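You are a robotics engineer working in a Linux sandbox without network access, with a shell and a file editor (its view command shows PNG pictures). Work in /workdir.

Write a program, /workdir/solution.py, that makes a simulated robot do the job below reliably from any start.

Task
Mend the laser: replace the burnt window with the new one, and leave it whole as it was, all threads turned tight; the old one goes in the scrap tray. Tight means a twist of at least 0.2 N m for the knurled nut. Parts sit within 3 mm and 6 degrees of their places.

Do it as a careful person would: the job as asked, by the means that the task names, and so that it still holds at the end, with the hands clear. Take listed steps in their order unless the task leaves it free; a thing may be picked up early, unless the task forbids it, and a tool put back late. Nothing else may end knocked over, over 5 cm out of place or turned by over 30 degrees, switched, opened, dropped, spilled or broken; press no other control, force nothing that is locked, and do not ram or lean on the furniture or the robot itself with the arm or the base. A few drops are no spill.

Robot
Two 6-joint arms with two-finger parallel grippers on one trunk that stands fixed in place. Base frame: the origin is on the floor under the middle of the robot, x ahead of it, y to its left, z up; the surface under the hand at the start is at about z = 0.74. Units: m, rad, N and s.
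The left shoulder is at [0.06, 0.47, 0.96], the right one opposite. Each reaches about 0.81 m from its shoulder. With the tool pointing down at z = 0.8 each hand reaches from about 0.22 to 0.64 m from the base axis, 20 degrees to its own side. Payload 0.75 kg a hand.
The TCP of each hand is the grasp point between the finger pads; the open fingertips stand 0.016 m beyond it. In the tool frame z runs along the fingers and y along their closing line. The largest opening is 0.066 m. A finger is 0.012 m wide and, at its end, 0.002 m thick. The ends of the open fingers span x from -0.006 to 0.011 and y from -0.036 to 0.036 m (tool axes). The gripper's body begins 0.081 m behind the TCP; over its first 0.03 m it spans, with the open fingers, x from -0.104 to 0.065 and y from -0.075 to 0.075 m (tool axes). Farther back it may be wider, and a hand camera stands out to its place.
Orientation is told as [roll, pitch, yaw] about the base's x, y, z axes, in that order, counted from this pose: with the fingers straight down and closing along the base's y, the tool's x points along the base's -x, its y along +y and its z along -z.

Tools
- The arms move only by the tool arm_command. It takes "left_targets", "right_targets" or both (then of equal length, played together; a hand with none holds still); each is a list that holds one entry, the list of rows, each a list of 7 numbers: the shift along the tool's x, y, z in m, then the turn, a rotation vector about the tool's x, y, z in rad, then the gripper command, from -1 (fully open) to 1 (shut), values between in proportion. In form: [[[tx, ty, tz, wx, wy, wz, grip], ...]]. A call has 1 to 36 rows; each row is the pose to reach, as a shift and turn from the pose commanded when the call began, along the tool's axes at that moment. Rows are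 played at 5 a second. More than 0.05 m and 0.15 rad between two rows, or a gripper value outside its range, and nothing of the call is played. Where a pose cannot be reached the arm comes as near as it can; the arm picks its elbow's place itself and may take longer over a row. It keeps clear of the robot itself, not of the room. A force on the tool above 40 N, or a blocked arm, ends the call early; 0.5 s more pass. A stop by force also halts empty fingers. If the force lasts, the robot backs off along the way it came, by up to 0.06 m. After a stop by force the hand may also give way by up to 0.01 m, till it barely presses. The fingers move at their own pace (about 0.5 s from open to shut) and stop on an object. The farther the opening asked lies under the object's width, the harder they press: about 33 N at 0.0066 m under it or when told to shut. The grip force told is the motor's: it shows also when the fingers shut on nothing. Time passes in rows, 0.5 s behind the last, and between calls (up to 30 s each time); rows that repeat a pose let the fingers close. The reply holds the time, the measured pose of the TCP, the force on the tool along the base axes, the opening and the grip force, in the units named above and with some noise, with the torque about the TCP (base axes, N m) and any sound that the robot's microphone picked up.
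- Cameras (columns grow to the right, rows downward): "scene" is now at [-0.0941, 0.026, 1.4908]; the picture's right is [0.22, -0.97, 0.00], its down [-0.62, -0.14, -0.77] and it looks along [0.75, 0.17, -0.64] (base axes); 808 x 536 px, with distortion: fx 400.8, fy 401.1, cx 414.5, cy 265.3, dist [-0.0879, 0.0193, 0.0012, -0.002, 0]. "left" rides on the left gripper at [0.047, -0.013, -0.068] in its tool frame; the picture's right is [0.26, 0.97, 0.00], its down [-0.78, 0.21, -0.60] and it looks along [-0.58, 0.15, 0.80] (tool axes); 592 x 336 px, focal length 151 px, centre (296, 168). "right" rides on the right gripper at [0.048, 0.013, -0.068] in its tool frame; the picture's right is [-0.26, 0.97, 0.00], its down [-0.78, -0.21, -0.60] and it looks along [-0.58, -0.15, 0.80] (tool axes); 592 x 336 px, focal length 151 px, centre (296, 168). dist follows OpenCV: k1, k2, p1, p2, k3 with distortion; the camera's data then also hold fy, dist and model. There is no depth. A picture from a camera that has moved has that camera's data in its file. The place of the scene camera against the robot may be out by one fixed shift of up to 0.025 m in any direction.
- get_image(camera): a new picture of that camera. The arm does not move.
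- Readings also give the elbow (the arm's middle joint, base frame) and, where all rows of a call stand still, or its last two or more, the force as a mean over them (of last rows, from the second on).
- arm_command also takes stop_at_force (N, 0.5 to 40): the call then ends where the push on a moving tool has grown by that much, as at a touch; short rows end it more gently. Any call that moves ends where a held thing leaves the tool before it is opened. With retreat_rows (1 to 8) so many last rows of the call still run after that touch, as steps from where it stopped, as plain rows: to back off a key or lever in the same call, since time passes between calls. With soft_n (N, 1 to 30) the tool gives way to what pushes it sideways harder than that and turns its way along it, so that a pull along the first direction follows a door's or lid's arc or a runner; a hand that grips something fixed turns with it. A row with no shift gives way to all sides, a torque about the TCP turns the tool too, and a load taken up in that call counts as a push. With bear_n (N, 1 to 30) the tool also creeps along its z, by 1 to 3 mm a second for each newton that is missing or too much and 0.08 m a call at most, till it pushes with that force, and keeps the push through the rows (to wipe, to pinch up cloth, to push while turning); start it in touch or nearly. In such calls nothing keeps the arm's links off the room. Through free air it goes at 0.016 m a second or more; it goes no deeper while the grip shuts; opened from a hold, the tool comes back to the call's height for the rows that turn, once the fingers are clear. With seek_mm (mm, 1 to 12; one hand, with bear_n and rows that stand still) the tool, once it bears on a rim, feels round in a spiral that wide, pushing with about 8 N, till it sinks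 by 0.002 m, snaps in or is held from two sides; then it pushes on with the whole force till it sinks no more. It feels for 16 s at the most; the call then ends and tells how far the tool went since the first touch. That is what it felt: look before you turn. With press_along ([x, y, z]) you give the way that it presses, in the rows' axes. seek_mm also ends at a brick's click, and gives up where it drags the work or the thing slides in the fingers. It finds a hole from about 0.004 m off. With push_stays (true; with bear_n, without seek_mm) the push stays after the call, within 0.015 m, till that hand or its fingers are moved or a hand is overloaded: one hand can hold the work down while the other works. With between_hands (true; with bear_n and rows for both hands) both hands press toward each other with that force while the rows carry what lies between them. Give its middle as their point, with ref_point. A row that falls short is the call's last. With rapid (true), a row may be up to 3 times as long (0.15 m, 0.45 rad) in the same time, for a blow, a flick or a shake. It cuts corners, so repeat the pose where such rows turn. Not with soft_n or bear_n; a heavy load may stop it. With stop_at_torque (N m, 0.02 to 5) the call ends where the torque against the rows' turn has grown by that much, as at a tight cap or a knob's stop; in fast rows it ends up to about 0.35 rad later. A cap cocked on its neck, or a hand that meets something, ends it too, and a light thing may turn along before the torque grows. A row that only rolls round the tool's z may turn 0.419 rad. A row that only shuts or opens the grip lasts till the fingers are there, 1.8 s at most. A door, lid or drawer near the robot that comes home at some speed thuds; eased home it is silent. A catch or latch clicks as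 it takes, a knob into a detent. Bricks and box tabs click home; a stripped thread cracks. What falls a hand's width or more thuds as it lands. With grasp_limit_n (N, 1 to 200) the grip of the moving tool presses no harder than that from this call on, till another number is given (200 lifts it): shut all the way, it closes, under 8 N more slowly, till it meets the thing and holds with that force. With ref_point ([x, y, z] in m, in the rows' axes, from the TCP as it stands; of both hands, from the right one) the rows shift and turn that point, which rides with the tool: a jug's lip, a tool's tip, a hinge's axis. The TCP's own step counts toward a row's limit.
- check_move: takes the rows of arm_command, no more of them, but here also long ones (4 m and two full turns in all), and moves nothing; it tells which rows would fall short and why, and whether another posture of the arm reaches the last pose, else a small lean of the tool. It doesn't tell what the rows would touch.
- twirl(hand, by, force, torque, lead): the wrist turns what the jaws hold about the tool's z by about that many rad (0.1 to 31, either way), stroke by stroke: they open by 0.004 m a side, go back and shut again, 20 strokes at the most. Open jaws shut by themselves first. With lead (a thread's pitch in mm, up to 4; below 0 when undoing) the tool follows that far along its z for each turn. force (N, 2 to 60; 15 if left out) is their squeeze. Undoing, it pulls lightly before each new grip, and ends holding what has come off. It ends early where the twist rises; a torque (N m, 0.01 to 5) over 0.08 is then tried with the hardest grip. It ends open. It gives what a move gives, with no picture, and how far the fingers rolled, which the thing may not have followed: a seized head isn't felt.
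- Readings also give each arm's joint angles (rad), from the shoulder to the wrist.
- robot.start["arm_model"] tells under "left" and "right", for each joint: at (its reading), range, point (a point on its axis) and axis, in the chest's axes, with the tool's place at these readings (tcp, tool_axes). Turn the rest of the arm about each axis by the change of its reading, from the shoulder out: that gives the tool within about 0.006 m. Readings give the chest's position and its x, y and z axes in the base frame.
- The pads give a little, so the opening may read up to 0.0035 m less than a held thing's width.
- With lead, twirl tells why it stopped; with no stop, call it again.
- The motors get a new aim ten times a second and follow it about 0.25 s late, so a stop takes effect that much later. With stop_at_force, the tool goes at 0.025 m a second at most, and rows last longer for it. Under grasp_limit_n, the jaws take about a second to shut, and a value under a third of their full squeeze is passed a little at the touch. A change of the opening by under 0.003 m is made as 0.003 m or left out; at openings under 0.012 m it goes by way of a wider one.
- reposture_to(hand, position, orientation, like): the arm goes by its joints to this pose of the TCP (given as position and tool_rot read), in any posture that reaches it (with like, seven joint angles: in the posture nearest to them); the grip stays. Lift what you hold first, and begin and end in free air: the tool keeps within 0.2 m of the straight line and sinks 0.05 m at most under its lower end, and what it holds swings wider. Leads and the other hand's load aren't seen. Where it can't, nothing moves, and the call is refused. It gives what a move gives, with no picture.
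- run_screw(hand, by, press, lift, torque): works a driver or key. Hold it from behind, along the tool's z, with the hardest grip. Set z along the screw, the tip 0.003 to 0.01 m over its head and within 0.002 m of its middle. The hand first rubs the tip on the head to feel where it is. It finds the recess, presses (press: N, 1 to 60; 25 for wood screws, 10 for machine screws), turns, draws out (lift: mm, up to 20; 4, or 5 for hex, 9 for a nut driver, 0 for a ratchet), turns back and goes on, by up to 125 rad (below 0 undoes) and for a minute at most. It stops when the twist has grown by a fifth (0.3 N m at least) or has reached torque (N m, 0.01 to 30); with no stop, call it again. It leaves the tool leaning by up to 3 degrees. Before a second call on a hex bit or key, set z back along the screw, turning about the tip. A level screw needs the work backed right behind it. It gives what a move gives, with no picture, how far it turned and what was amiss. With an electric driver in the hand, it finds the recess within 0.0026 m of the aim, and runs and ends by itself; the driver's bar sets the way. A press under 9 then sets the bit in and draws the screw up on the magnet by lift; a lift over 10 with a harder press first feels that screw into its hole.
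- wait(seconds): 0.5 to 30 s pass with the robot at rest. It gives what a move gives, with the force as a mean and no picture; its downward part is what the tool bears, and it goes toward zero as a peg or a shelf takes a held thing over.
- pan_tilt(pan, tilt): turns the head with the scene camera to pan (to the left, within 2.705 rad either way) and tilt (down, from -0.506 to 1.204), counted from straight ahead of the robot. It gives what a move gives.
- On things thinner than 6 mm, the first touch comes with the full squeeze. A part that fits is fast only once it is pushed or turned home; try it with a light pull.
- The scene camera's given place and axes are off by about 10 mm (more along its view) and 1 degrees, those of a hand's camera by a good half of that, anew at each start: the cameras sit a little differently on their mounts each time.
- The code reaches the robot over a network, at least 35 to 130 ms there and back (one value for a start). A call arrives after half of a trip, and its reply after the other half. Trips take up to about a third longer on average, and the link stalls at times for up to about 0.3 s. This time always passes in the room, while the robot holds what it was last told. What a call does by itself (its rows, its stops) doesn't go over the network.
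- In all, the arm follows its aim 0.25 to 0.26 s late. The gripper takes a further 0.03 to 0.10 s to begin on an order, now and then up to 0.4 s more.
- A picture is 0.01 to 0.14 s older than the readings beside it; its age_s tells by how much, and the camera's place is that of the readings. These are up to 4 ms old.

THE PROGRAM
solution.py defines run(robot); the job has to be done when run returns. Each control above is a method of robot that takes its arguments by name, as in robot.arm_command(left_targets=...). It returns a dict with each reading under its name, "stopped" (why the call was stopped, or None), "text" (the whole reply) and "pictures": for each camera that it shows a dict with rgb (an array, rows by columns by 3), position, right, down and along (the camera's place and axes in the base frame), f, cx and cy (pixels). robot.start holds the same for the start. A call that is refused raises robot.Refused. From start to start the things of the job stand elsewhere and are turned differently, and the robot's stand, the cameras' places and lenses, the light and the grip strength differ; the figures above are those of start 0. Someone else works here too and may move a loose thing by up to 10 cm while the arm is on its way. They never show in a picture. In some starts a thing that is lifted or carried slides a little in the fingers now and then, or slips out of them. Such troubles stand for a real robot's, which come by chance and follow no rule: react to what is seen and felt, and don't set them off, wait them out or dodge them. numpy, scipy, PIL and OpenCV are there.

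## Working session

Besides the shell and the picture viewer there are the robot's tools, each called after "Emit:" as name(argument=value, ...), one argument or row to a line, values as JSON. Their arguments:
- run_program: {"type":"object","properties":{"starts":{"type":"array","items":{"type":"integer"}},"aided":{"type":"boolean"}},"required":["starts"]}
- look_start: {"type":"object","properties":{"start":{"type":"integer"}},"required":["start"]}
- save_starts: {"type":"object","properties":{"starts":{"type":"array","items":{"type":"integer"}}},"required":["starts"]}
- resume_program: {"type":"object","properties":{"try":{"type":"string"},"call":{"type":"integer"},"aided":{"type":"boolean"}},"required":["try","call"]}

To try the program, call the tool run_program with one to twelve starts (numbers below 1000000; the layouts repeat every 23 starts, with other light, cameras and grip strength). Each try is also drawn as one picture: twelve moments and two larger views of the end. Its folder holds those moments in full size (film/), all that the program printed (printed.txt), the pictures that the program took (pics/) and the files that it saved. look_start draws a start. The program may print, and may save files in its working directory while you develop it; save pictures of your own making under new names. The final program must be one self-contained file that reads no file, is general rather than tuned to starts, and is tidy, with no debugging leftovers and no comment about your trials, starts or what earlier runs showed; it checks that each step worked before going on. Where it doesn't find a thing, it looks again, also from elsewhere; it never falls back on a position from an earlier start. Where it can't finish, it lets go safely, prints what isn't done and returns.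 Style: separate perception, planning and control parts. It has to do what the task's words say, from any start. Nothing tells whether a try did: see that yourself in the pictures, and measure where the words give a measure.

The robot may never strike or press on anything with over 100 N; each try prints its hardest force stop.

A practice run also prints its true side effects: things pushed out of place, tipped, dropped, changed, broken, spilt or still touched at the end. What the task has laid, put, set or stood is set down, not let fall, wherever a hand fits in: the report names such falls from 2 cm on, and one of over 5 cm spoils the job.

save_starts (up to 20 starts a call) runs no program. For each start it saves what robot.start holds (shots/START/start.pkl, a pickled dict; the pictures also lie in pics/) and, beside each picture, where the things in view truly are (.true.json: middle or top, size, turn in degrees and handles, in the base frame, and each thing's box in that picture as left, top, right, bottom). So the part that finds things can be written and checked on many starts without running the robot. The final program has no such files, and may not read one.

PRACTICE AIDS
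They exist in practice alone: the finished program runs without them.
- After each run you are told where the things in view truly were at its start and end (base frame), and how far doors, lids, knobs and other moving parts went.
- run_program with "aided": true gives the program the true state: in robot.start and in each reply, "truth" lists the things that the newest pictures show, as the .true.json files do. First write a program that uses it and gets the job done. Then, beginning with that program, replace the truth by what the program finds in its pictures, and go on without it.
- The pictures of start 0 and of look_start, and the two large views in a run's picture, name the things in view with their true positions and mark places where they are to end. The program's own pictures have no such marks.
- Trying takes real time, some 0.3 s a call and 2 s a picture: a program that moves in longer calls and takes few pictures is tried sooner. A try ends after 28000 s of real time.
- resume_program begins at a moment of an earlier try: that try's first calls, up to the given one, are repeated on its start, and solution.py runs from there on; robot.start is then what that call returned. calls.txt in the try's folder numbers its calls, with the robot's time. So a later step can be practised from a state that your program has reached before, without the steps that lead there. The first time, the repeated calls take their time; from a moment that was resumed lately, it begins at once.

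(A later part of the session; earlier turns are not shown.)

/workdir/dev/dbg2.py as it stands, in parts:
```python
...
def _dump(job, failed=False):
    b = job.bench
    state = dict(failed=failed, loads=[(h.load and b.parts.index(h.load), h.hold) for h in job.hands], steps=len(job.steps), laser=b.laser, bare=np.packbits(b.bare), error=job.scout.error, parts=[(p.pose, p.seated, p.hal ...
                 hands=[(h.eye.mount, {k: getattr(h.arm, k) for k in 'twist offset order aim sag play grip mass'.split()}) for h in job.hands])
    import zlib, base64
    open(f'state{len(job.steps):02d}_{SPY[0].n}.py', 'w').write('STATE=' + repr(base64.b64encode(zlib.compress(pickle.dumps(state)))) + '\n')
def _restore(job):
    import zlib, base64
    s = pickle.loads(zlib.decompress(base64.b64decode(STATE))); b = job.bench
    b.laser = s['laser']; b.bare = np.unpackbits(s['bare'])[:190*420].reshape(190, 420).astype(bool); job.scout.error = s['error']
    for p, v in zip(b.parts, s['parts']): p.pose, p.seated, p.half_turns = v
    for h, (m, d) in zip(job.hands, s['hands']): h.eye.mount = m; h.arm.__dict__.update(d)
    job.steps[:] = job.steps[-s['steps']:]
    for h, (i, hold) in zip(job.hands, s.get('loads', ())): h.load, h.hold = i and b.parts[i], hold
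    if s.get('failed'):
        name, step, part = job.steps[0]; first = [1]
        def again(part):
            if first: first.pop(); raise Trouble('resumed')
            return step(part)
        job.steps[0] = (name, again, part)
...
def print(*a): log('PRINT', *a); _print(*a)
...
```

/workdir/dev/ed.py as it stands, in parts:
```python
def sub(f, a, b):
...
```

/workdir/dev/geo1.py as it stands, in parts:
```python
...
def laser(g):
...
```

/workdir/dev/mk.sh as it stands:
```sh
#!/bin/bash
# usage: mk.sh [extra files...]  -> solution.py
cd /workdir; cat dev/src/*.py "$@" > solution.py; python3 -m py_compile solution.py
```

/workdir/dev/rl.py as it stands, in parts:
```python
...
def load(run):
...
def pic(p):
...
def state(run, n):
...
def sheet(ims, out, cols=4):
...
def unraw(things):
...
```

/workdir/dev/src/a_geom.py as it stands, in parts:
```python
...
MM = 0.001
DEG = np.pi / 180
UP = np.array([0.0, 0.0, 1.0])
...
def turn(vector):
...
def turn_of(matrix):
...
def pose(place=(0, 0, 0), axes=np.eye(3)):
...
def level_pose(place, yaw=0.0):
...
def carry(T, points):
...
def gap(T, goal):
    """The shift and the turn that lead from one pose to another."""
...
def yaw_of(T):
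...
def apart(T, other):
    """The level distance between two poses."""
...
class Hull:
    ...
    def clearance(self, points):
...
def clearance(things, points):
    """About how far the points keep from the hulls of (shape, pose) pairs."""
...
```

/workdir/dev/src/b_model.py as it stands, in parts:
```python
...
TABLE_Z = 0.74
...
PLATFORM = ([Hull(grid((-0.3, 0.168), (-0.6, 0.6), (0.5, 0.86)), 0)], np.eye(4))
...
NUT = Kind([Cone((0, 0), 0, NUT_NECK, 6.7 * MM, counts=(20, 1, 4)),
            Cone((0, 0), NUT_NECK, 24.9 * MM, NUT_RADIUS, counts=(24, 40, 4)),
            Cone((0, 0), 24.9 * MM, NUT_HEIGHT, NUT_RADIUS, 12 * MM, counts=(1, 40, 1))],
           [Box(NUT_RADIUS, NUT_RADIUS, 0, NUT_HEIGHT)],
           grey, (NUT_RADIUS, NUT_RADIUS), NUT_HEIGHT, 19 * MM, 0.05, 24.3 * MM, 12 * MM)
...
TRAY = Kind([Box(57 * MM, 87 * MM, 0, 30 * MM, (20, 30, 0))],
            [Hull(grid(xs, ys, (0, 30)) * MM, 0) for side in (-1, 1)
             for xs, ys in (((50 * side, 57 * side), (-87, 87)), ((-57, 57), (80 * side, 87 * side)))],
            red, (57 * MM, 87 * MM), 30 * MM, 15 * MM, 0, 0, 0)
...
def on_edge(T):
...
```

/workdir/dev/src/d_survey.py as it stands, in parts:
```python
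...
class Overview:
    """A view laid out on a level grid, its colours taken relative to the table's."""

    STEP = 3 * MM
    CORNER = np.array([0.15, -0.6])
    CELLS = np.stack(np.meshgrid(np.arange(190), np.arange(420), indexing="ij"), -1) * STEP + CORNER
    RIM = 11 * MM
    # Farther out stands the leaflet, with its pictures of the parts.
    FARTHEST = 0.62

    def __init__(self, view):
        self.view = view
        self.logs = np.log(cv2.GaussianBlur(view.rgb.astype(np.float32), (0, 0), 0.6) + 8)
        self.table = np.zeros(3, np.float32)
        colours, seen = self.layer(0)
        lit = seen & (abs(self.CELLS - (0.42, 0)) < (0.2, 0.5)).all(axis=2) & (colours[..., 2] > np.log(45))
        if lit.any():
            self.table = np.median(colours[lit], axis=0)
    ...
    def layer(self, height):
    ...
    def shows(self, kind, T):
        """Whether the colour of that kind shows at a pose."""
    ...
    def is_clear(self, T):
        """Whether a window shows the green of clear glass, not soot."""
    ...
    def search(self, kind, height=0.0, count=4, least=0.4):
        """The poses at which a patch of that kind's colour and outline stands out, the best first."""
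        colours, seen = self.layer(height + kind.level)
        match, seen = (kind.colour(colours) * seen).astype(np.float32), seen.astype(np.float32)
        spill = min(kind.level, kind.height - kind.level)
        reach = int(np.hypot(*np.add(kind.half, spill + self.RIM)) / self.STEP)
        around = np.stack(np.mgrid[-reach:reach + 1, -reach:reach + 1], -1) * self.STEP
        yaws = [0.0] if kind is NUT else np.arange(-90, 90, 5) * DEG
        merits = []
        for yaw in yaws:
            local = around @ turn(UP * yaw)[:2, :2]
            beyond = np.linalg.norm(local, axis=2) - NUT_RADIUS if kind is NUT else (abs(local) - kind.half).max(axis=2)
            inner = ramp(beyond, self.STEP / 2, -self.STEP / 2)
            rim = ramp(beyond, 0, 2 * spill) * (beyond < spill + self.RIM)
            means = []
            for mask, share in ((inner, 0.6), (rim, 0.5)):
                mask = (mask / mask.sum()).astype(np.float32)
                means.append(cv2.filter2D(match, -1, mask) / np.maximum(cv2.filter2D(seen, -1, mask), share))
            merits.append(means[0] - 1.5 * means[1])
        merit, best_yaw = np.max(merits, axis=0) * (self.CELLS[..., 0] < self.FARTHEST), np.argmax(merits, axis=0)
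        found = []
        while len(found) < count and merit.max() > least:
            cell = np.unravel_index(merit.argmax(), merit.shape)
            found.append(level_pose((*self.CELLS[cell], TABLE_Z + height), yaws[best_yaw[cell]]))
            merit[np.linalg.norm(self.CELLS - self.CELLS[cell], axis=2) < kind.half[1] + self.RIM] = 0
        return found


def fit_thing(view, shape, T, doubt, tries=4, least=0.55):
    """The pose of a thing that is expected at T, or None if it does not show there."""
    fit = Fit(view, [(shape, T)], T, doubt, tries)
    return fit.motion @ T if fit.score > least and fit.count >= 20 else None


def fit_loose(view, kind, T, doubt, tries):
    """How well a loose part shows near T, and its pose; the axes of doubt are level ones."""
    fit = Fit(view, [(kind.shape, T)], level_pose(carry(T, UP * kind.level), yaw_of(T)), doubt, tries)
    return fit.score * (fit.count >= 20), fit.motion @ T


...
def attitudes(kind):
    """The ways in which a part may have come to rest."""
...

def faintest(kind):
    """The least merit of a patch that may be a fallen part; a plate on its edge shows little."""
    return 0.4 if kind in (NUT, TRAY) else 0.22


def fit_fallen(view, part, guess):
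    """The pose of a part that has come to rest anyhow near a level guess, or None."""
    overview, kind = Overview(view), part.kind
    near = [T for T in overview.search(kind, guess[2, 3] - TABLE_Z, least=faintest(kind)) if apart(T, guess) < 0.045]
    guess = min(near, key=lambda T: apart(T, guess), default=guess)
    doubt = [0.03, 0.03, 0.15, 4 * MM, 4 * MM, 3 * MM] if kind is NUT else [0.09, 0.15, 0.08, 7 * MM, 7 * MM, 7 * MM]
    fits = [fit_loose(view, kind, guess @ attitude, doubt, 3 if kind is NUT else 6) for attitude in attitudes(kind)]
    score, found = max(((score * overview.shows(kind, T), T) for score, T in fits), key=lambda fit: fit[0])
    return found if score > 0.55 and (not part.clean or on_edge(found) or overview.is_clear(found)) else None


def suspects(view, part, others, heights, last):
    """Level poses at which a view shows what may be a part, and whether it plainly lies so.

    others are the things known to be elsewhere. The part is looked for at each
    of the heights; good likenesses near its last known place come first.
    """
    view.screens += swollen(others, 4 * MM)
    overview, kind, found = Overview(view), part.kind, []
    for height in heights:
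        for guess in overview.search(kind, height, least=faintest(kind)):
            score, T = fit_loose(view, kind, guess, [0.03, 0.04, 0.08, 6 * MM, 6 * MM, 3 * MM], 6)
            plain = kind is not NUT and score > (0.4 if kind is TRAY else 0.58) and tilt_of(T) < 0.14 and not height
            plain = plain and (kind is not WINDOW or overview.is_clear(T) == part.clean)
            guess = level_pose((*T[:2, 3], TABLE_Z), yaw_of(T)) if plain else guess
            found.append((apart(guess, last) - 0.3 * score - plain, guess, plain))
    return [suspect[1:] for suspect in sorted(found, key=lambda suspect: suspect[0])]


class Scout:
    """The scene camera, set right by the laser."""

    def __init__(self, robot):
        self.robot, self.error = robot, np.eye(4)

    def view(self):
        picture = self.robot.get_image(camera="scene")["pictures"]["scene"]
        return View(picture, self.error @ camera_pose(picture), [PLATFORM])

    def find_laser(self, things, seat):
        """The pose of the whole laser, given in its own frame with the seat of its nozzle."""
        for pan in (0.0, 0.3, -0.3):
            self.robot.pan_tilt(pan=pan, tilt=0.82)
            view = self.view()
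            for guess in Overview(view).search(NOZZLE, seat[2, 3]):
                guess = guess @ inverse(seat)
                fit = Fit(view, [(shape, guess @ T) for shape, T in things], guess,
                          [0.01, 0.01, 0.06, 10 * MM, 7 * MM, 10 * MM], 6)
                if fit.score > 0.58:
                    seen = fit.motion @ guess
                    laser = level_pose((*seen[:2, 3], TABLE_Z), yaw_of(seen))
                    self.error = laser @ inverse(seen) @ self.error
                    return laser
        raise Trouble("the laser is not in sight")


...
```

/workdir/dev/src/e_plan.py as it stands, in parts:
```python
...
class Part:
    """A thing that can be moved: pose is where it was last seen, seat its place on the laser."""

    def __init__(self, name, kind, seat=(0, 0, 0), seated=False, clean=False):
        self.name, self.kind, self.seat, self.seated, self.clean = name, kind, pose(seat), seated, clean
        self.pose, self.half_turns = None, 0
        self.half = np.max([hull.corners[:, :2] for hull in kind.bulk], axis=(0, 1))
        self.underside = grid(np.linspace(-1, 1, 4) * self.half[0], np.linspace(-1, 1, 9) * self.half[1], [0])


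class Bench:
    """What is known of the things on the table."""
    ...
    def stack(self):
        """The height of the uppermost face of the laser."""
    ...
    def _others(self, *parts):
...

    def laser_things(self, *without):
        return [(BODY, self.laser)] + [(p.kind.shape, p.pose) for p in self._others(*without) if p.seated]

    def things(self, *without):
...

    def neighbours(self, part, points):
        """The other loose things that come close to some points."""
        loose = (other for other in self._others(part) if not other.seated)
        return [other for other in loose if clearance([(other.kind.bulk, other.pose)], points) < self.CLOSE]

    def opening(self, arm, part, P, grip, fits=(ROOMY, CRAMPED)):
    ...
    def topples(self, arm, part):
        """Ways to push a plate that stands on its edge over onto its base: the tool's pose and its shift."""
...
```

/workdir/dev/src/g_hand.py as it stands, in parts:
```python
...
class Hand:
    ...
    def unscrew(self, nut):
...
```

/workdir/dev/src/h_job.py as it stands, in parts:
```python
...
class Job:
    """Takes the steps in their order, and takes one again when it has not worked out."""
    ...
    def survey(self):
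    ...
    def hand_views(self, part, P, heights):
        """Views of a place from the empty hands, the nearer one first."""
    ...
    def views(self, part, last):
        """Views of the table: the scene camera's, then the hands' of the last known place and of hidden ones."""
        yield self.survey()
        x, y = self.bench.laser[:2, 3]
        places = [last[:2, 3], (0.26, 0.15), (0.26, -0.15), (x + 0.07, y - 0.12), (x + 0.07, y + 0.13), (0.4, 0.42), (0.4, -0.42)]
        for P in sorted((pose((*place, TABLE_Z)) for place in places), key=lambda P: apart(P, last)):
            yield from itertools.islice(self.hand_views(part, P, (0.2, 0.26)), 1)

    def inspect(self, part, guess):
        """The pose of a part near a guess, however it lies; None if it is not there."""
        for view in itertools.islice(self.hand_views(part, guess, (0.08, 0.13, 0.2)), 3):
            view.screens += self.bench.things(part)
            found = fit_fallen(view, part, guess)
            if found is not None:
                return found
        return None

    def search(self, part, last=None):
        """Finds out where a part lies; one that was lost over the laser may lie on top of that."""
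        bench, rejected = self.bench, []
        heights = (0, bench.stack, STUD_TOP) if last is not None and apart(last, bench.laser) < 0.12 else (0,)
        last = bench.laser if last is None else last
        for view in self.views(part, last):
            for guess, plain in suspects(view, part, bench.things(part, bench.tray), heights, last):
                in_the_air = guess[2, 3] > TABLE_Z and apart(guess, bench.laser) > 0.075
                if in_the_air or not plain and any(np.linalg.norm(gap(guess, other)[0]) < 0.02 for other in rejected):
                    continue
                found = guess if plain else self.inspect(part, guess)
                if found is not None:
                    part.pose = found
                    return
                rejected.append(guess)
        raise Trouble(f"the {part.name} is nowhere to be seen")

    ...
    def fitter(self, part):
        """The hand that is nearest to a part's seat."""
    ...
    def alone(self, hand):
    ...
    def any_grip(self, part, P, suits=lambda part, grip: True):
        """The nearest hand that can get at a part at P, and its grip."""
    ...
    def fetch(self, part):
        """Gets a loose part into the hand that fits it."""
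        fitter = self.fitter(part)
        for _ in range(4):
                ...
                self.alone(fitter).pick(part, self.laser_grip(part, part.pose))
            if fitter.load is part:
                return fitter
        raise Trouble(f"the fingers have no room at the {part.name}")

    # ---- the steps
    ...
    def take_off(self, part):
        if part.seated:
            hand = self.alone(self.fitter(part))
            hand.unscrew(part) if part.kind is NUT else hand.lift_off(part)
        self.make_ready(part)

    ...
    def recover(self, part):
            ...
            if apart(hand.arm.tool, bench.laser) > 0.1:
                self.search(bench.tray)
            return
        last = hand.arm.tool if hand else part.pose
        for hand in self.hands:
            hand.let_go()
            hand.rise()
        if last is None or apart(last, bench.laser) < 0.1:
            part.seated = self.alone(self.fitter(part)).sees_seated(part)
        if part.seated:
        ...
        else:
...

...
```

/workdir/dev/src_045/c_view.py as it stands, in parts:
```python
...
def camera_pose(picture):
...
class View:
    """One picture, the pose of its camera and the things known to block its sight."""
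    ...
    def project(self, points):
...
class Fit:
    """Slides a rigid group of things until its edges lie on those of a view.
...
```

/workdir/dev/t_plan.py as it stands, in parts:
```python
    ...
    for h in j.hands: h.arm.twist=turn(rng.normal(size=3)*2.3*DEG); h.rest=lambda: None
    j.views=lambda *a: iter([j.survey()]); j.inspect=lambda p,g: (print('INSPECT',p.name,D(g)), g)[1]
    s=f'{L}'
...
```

View /tmp/a.png

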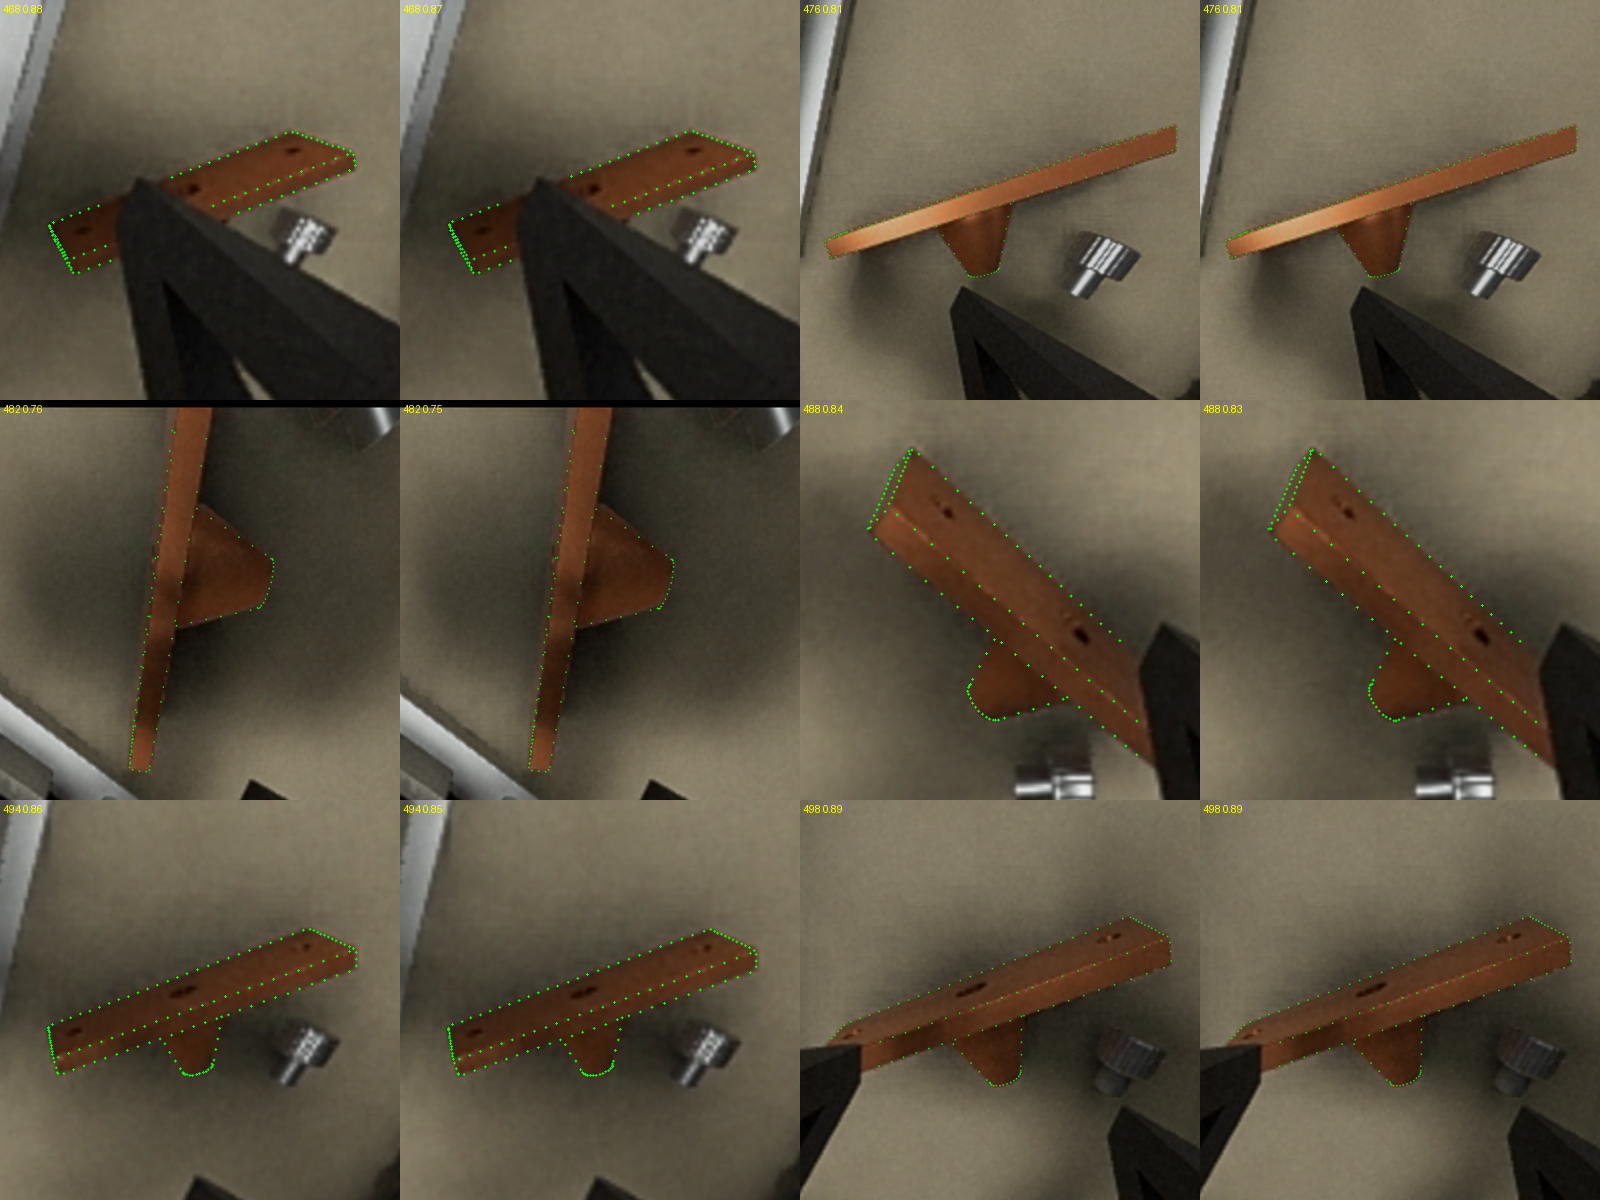

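```bash
cd /workdir; cat > /tmp/e.py <<'E'
exec(open('/workdir/dev/ed.py').read())
sub('d_survey.py','''    STEP = 3 * MM
    CORNER = np.array([0.15, -0.6])
    CELLS = np.stack(np.meshgrid(np.arange(190), np.arange(420), indexing="ij"), -1) * STEP + CORNER
    RIM = 11 * MM
    # Farther out stands the leaflet, with its pictures of the parts.
    FARTHEST = 0.62
''','''    STEP = 3 * MM
    CORNER = np.array([0.15, -0.6])
    CELLS = np.stack(np.meshgrid(np.arange(190), np.arange(420), indexing="ij"), -1) * STEP + CORNER
    # Beyond these cells are the leaflet, with its pictures of the parts, and the next table.
    WORKPLACE = (CELLS[..., 0] < 0.62) & (abs(CELLS[..., 1]) < 0.54)
    RIM = 11 * MM
''')
sub('d_survey.py','np.max(merits, axis=0) * (self.CELLS[..., 0] < self.FARTHEST)','np.max(merits, axis=0) * self.WORKPLACE')
sub('d_survey.py','''            merit[np.linalg.norm(self.CELLS - self.CELLS[cell], axis=2) < kind.half[1] + self.RIM] = 0
        return found
''','''            merit[np.linalg.norm(self.CELLS - self.CELLS[cell], axis=2) < kind.half[1] + self.RIM] = 0
        return found

    def centred(self, kind, guess):
        """A level guess, moved to the middle of the patch of colour around it and turned along that."""
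        colours, seen = self.layer(guess[2, 3] - TABLE_Z + 18 * MM)
        cells = self.CELLS[seen & (kind.colour(colours) > 0.5)]
        for _ in range(4):
            near = cells[(abs((cells - guess[:2, 3]) @ guess[:2, :2]) < np.add(kind.half, 0.018)).all(axis=1)]
            if len(near) < 10:
                break
            across = np.linalg.eigh(np.cov(near.T))[1][:, 0]
            guess = level_pose((*near.mean(axis=0), guess[2, 3]), np.arctan2(across[1], across[0]))
        return guess
''')
sub('d_survey.py','''    """The pose of a part that has come to rest anyhow near a level guess, or None."""
    overview, kind = Overview(view), part.kind
    near = [T for T in overview.search(kind, guess[2, 3] - TABLE_Z, least=faintest(kind)) if apart(T, guess) < 0.045]
    guess = min(near, key=lambda T: apart(T, guess), default=guess)
    doubt = [0.03, 0.03, 0.15, 4 * MM, 4 * MM, 3 * MM] if kind is NUT else [0.09, 0.15, 0.08, 7 * MM, 7 * MM, 7 * MM]
    fits = [fit_loose(view, kind, guess @ attitude, doubt, 3 if kind is NUT else 6) for attitude in attitudes(kind)]
    score, found = max(((score * overview.shows(kind, T), T) for score, T in fits), key=lambda fit: fit[0])
    return found if score > 0.55 and (not part.clean or on_edge(found) or overview.is_clear(found)) else None
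''','''    """How well a part shows that has come to rest anyhow near a level guess, and its pose."""
    overview, kind = Overview(view), part.kind
    near = [T for T in overview.search(kind, guess[2, 3] - TABLE_Z) if apart(T, guess) < 0.045]
    guess = min(near, key=lambda T: apart(T, guess), default=guess)
    if kind is NUT:
        fits = [fit_loose(view, kind, guess @ A, [0.03, 0.03, 0.15, 4 * MM, 4 * MM, 3 * MM], 3) for A in attitudes(kind)]
    else:
        middle, doubt = overview.centred(kind, guess), [0.09, 0.15, 0.08, 7 * MM, 10 * MM, 6 * MM]
        fits = [fit_loose(view, kind, (guess if near and not on_edge(A) else middle) @ A, doubt, 6, 50) for A in attitudes(kind)]
    fits = [(score, T) for score, T in fits if overview.shows(kind, T) and (not part.clean or on_edge(T) or overview.is_clear(T))]
    return max(fits, key=lambda fit: fit[0], default=(0.0, None))
''')
sub('d_survey.py','''def fit_loose(view, kind, T, doubt, tries):
    """How well a loose part shows near T, and its pose; the axes of doubt are level ones."""
    fit = Fit(view, [(kind.shape, T)], level_pose(carry(T, UP * kind.level), yaw_of(T)), doubt, tries)
    return fit.score * (fit.count >= 20), fit.motion @ T
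''','''def fit_loose(view, kind, T, doubt, tries, marks=20):
    """How well a loose part shows near T with at least so many marks, and its pose; the axes of doubt are level ones."""
    fit = Fit(view, [(kind.shape, T)], level_pose(carry(T, UP * kind.level), yaw_of(T)), doubt, tries)
    return fit.score * (fit.count >= marks), fit.motion @ T
''')
sub('d_survey.py','''

def faintest(kind):
    """The least merit of a patch that may be a fallen part; a plate on its edge shows little."""
    return 0.4 if kind in (NUT, TRAY) else 0.22
''','')
sub('d_survey.py','''    of the heights; good likenesses near its last known place come first.
''','''    of the heights; good likenesses near its last known place come first. Faint
    patches count too, for a plate on its edge shows little.
''')
sub('d_survey.py','least=faintest(kind)):','least=0.4 if kind in (NUT, TRAY) else 0.22):')
sub('h_job.py','''        for view in itertools.islice(self.hand_views(part, guess, (0.08, 0.13, 0.2)), 3):
            view.screens += self.bench.things(part)
            found = fit_fallen(view, part, guess)
            if found is not None:
                return found
        return None
''','''        fits = [(0.62, None)]
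        for view in itertools.islice(self.hand_views(part, guess, (0.11, 0.16, 0.22)), 3):
            view.screens += self.bench.things(part)
            fits.append(fit_fallen(view, part, guess))
            if fits[-1][0] > 0.76:
                break
        return max(fits, key=lambda fit: fit[0])[1]
''')
E
python3 /tmp/e.py; cat > /tmp/q.py <<'E'
exec(open('/workdir/dev/rl.py').read())
import time
D=lambda T: None if T is None else f'{(T[:3,3]*1000).round()} {(turn_of(T[:3,:3])/DEG).round()}'
for run,n0,name,G in (('045_start123',464,'nozzle',[(360,153,-80),(291,129,-55)]),('045_start118',352,'block',[(239,-52,27),(267,-117,20),(408,-174,80),(438,-282,85),(477,87,60)])):
    b=Bench(); s=state(run,n0); b.laser=s['laser']
    for p,v in zip(b.parts,s['parts']): p.pose,p.seated,p.half_turns=v
    part=getattr(b,name); part.seated=False
    F={f['n']:f for f in fits(run) if f['n']>n0 and f['name']==name.upper() and f['p']['cam']!='scene'}
    for n in list(F)[:(6 if name=='nozzle' else 11)]:
        f=F[n]; out=[]
        for g in G:
            v=View(pic(f['p']),f['camera'],[PLATFORM]+unraw(f['screens'])[:1]+b.things(part))
            guess=level_pose((g[0]/1000,g[1]/1000,0.74),g[2]*DEG)
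            if not v.shows(guess[None,:3,3]).any(): continue
            sc,T=fit_fallen(v,part,guess); out.append(f'{g[0]}: {sc:.2f} {D(T)}')
        print(n,out)
E
python3 /tmp/q.py
```

```text
468 ['360: 0.88 [320. 131. 760.] [-43. -81. -43.]', '291: 0.88 [320. 131. 760.] [-43. -81. -43.]']
476 ['360: 0.82 [318. 127. 765.] [-45. -82. -43.]', '291: 0.82 [318. 127. 765.] [-45. -82. -43.]']
482 ['360: 0.77 [322. 131. 762.] [-41. -81. -46.]', '291: 0.77 [322. 131. 762.] [-41. -81. -46.]']
488 ['360: 0.84 [322. 129. 764.] [-45. -83. -43.]', '291: 0.84 [322. 129. 764.] [-45. -83. -43.]']
494 ['360: 0.86 [324. 129. 761.] [-43. -83. -42.]', '291: 0.86 [324. 129. 761.] [-43. -83. -42.]']
498 ['360: 0.89 [323. 128. 764.] [-45. -83. -43.]', '291: 0.89 [323. 128. 764.] [-45. -83. -43.]']
361 []
367 ['438: 0.57 [ 462. -221.  753.] [   4.   16. -165.]']
373 []
379 []
382 ['239: 0.78 [239. -58. 737.] [-0. -2. 26.]']
385 []
388 ['408: 0.75 [ 425. -207.  772.] [25.  1.  0.]']
393 ['239: 0.70 [236. -54. 735.] [ 1.  0. 24.]', '267: 0.69 [237. -54. 736.] [   0.    0. -155.]', '408: 0.78 [ 454. -215.  760.] [124.   8. 123.]', '438: 0.77 [ 446. -260.  781.] [ -1. -80. 160.]']
397 ['239: 0.93 [233. -52. 740.] [ 1. -2. 25.]', '267: 0.93 [233. -52. 740.] [   3.    1. -155.]']
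399 ['239: 0.90 [234. -51. 740.] [ 2. -5. 25.]', '267: 0.91 [234. -52. 740.] [   6.    2. -155.]']
414 []
```

```bash
cd /workdir; cat > /tmp/q.py <<'E'
exec(open('/workdir/dev/rl.py').read())
ims=[]
for run in ('045_start118','045_start123','045_start237','045_start274'):
    P=[p for p in load(run) if p['cam']=='scene']
    a,b=(View(pic(p),camera_pose(p['pic'])) for p in (P[0],P[min(5,len(P)-1)]))
    d=abs(a.tone-b.tone).max(axis=2)
    print(run,[p['n'] for p in P][:7],np.percentile(d[250:400,150:650],[50,80,90]),np.abs(a.camera-b.camera).max())
    ims.append(Image.fromarray(np.dstack([np.clip(d*1600,0,255),(d>0.06)*255,d*0]).astype(np.uint8)))
sheet(ims,'/tmp/a.png',2)
E
python3 /tmp/q.py
```

```text
045_start118 [6, 47, 48, 90, 356, 357, 409] [0.01 0.01 0.11] 0.0
045_start123 [8, 42, 43, 80, 355, 356, 471] [0.01 0.03 0.2 ] 5.000037310233941e-05
045_start237 [6, 50, 51, 96, 320, 328, 329] [0.   0.01 0.04] 0.0
045_start274 [12, 52, 53, 55, 694, 695] [0.01 0.02 0.02] 5.0000151306928164e-05
```

View /tmp/a.png

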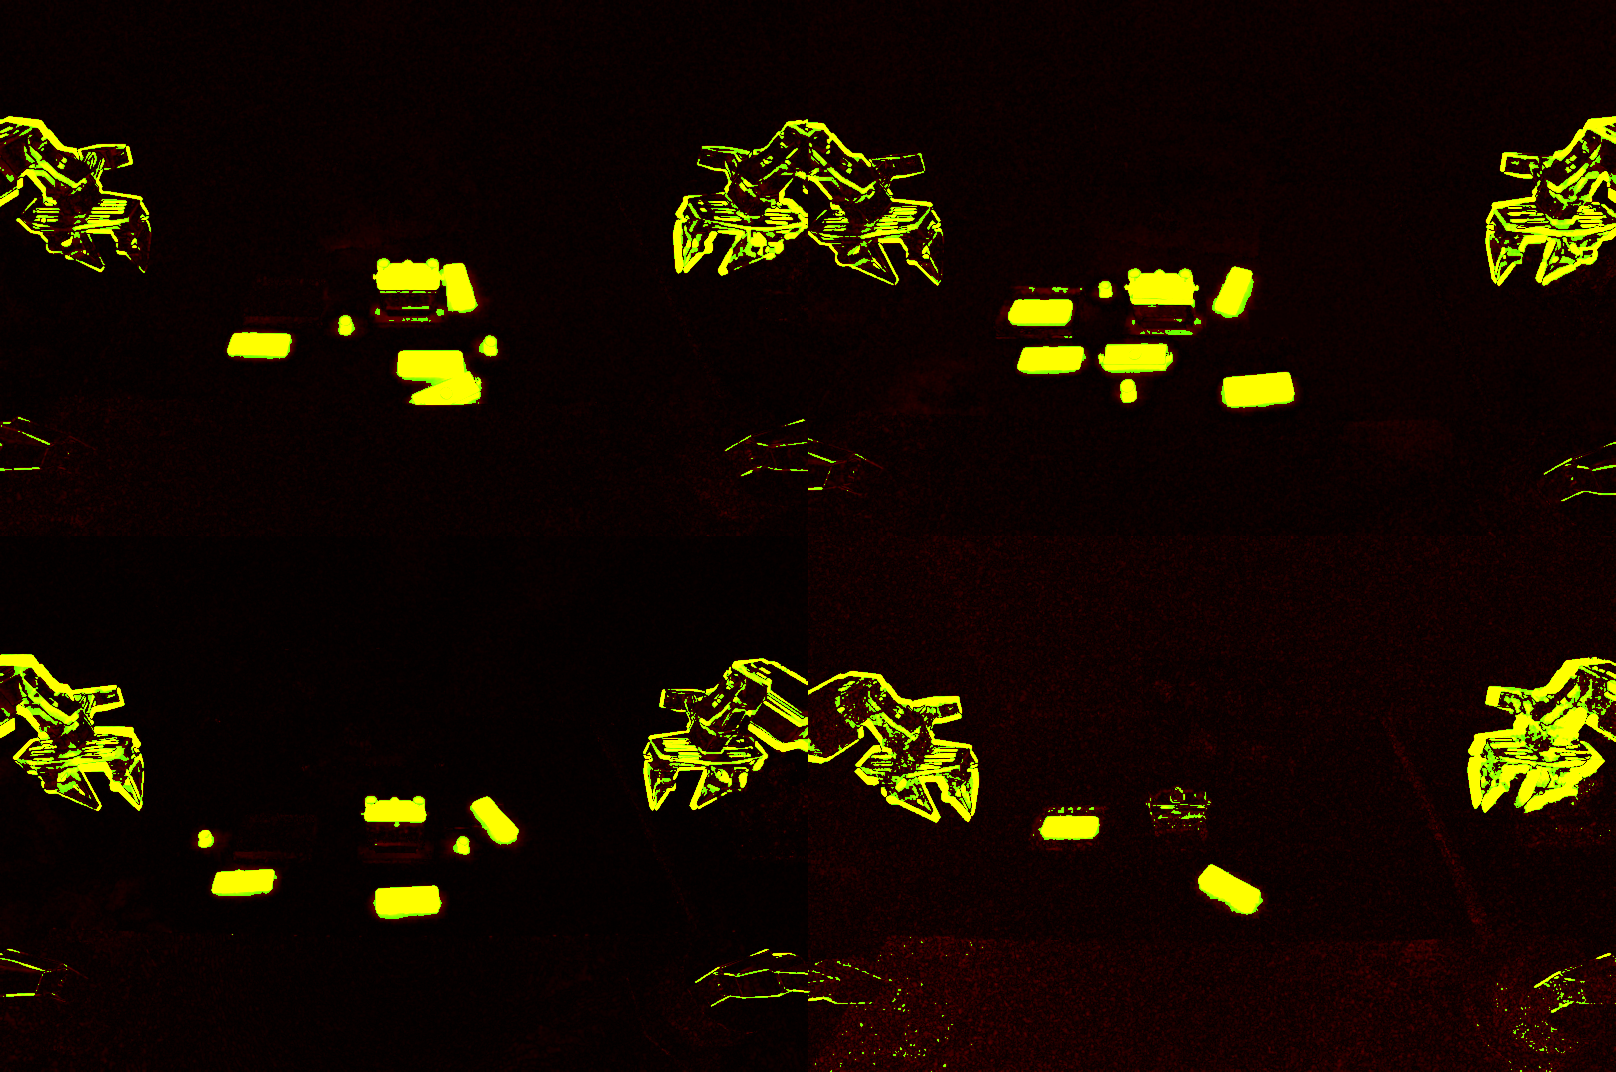

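```bash
cd /workdir; cat > /tmp/e.py <<'E'
exec(open('/workdir/dev/ed.py').read())
sub('d_survey.py','''class Scout:''','''def unchanged(view, earlier, part, T):
    """Whether the place that a part would have at T is in plain sight and looks as in an earlier view, if any."""
    points = carry(T, part.underside + UP * part.kind.level)
    x, y = np.round(view.project(points[view.shows(points)])).astype(int).T
    if earlier is None or len(x) < 0.7 * len(points):
        return False
    return (abs(view.tone[y, x] - earlier.tone[y, x]).max(axis=1) > 0.08).mean() < 0.1


class Scout:''')
sub('e_plan.py','''    """A thing that can be moved: pose is where it was last seen, seat its place on the laser."""
''','''    """A thing that can be moved.

    pose is where it was last seen, seat its place on the laser, and without a
    view of the scene from a time when it was surely not on the table.
    """
''')
sub('e_plan.py','self.pose, self.half_turns = None, 0','self.pose, self.without, self.half_turns = None, None, 0')
sub('e_plan.py','''    def neighbours(self, part, points):
        """The other loose things that come close to some points."""
        loose = (other for other in self._others(part) if not other.seated)
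        return [other for other in loose if clearance([(other.kind.bulk, other.pose)], points) < self.CLOSE]
''','''    def neighbours(self, part, points):
        """The other loose things that come close to some points."""
        return [other for other in self.loose(part) if clearance([(other.kind.bulk, other.pose)], points) < self.CLOSE]
''')
sub('e_plan.py','''    def laser_things(self, *without):''','''    def loose(self, *without):
        return [part for part in self._others(*without) if not part.seated]

    def laser_things(self, *without):''')
sub('h_job.py','''        """Views of the table: the scene camera's, then the hands' of the last known place and of hidden ones."""
        yield self.survey()
''','''        """The hands' views of the last known place of a part, and of those hidden from the scene camera."""
''')
sub('h_job.py','''        last = bench.laser if last is None else last
        for view in self.views(part, last):
            for guess, plain in suspects(view, part, bench.things(part, bench.tray), heights, last):
                in_the_air = guess[2, 3] > TABLE_Z and apart(guess, bench.laser) > 0.075
                if in_the_air or not plain and any(np.linalg.norm(gap(guess, other)[0]) < 0.02 for other in rejected):
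                    continue
''','''        last, scene = bench.laser if last is None else last, self.survey()
        for view in itertools.chain([scene], self.views(part, last)):
            for guess, plain in suspects(view, part, bench.things(part, bench.tray), heights, last):
                in_the_air = guess[2, 3] > TABLE_Z and apart(guess, bench.laser) > 0.075
                inspected = not plain and any(np.linalg.norm(gap(guess, other)[0]) < 0.02 for other in rejected)
                if in_the_air or inspected or unchanged(scene, part.without, part, guess):
                    continue
''')
sub('h_job.py','''            if fitter.load is part:
                return fitter
''','''            if fitter.load is part:
                part.without = self.scout.view()
                return fitter
''')
sub('h_job.py','''            hand = self.alone(self.fitter(part))
            hand.unscrew(part)''','''            part.without, hand = self.scout.view(), self.alone(self.fitter(part))
            hand.unscrew(part)''')
sub('h_job.py','''            self.search(bench.tray)
            self.search(part, last)
''','''            self.search(bench.tray)
            self.search(part, last)
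            scene = self.scout.view()
            for other in bench.loose(part, bench.tray):
                if apart(other.pose, part.pose) < 0.2 and not unchanged(scene, part.without, other, other.pose):
                    with suppress(Trouble):
                        self.search(other, other.pose)
''')
p='/workdir/dev/dbg2.py'; s=open(p).read()
s=s.replace("state = dict(failed=failed,","state = dict(without=[p.without and job.steps[0][2] is p and cv2.imencode('.jpg', p.without.rgb, [cv2.IMWRITE_JPEG_QUALITY, 93])[1].tobytes() for p in b.parts], failed=failed,")
s=s.replace("    if s.get('failed'):","""    for p, w in zip(b.parts, s.get('without', ())):
        if w: p.without = View(dict(rgb=cv2.imdecode(np.frombuffer(w, np.uint8), 1), f=1, cx=0, cy=0), np.eye(4))
    if s.get('failed'):""")
open(p,'w').write(s)
p='/workdir/dev/t_plan.py'; s=open(p).read()
s=s.replace("j.views=lambda *a: iter([j.survey()]);","j.views=lambda *a: iter([]);")
open(p,'w').write(s)
E
python3 /tmp/e.py; dev/mk.sh && timeout 560 python3 dev/t_plan.py 1 0,3 | cut -c1-260; cat > /tmp/q.py <<'E'
exec(open('/workdir/dev/rl.py').read())
import time
D=lambda T: None if T is None else f'{(T[:3,3]*1000).round()} {(turn_of(T[:3,:3])/DEG).round()}'
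class R: start=pickle.load(open('/workdir/shots/8/start.pkl','rb'))
j=Job(R); b=j.bench; s=state('045_start123',464); b.laser=s['laser']
for p,v in zip(b.parts,s['parts']): p.pose,p.seated,p.half_turns=v
print([(p.name,D(p.pose)) for p in b.parts])
b.nozzle.pose=pose((0.322,0.129,0.762),turn(np.array([-45,-83,-43])*DEG))
for nut in (None,pose((0.265,0.128,0.752),turn((1.57,0,0)))):
    if nut is not None: b.nuts[1].pose=nut
    t=time.time(); print(j.any_grip(b.nozzle,b.nozzle.pose))
    for h in j.hands:
        print([(D(T),sh.round(3)) for T,sh in itertools.islice(b.topples(h.arm,b.nozzle),2)],time.time()-t)
E
python3 /tmp/q.py
```

```text
0 e[-2.  5.] e[ 6. -1.] | r [ 556. -144.]-45 lean[0. 0.] al4 > l[380. 130.]90 r[ 340. -150.]-90 l[320. 320.]0 l[300. 150.]0 | l [300. -30.]-180 lean[-25.  -0.] al-7 6s
3 e[-2.  4.] e[1. 0.] | r [ 497. -104.]-81 lean[-10.  -0.] al29 > l[380. 130.]90 r[ 340. -150.]-90 l[330. 320.]0 l[300. 150.]0 | l [300. -30.]-0 lean[-25.   0.] al7 6s
[('scrap tray', '[448. 380. 740.] [ 0.  0. -1.]'), ('new window', '[443. 107. 820.] [ 0.  0. -0.]'), ('burnt window', '[445. 381. 746.] [ 0.  0. -0.]'), ('air jet block', '[443. 107. 833.] [ 0.  0. -0.]'), ('nozzle', '[335. 329. 742.] [-0.  1.  1.]'), ('left nut', '[512. 251. 739.] [ 0. -0. -0.]'), ('right nut', '[270. 160. 738.] [-0.  0. -0.]')]
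None
[('[306. 153. 784.] [ 84. 159.   0.]', array([ 0.03, -0.05,  0.  ])), ('[304. 156. 784.] [ 78. 148. -10.]', array([ 0.03, -0.05,  0.  ]))] 0.07634472846984863
[] 0.07821297645568848
None
[('[306. 153. 784.] [ 84. 159.   0.]', array([ 0.03, -0.05,  0.  ])), ('[304. 156. 784.] [ 78. 148. -10.]', array([ 0.03, -0.05,  0.  ]))] 0.07755923271179199
[] 0.07933235168457031
```

```bash
cd /workdir; dev/mk.sh dev/dbg.py dev/dbg2.py dev/dbg3.py
```

```text
(no output)
```

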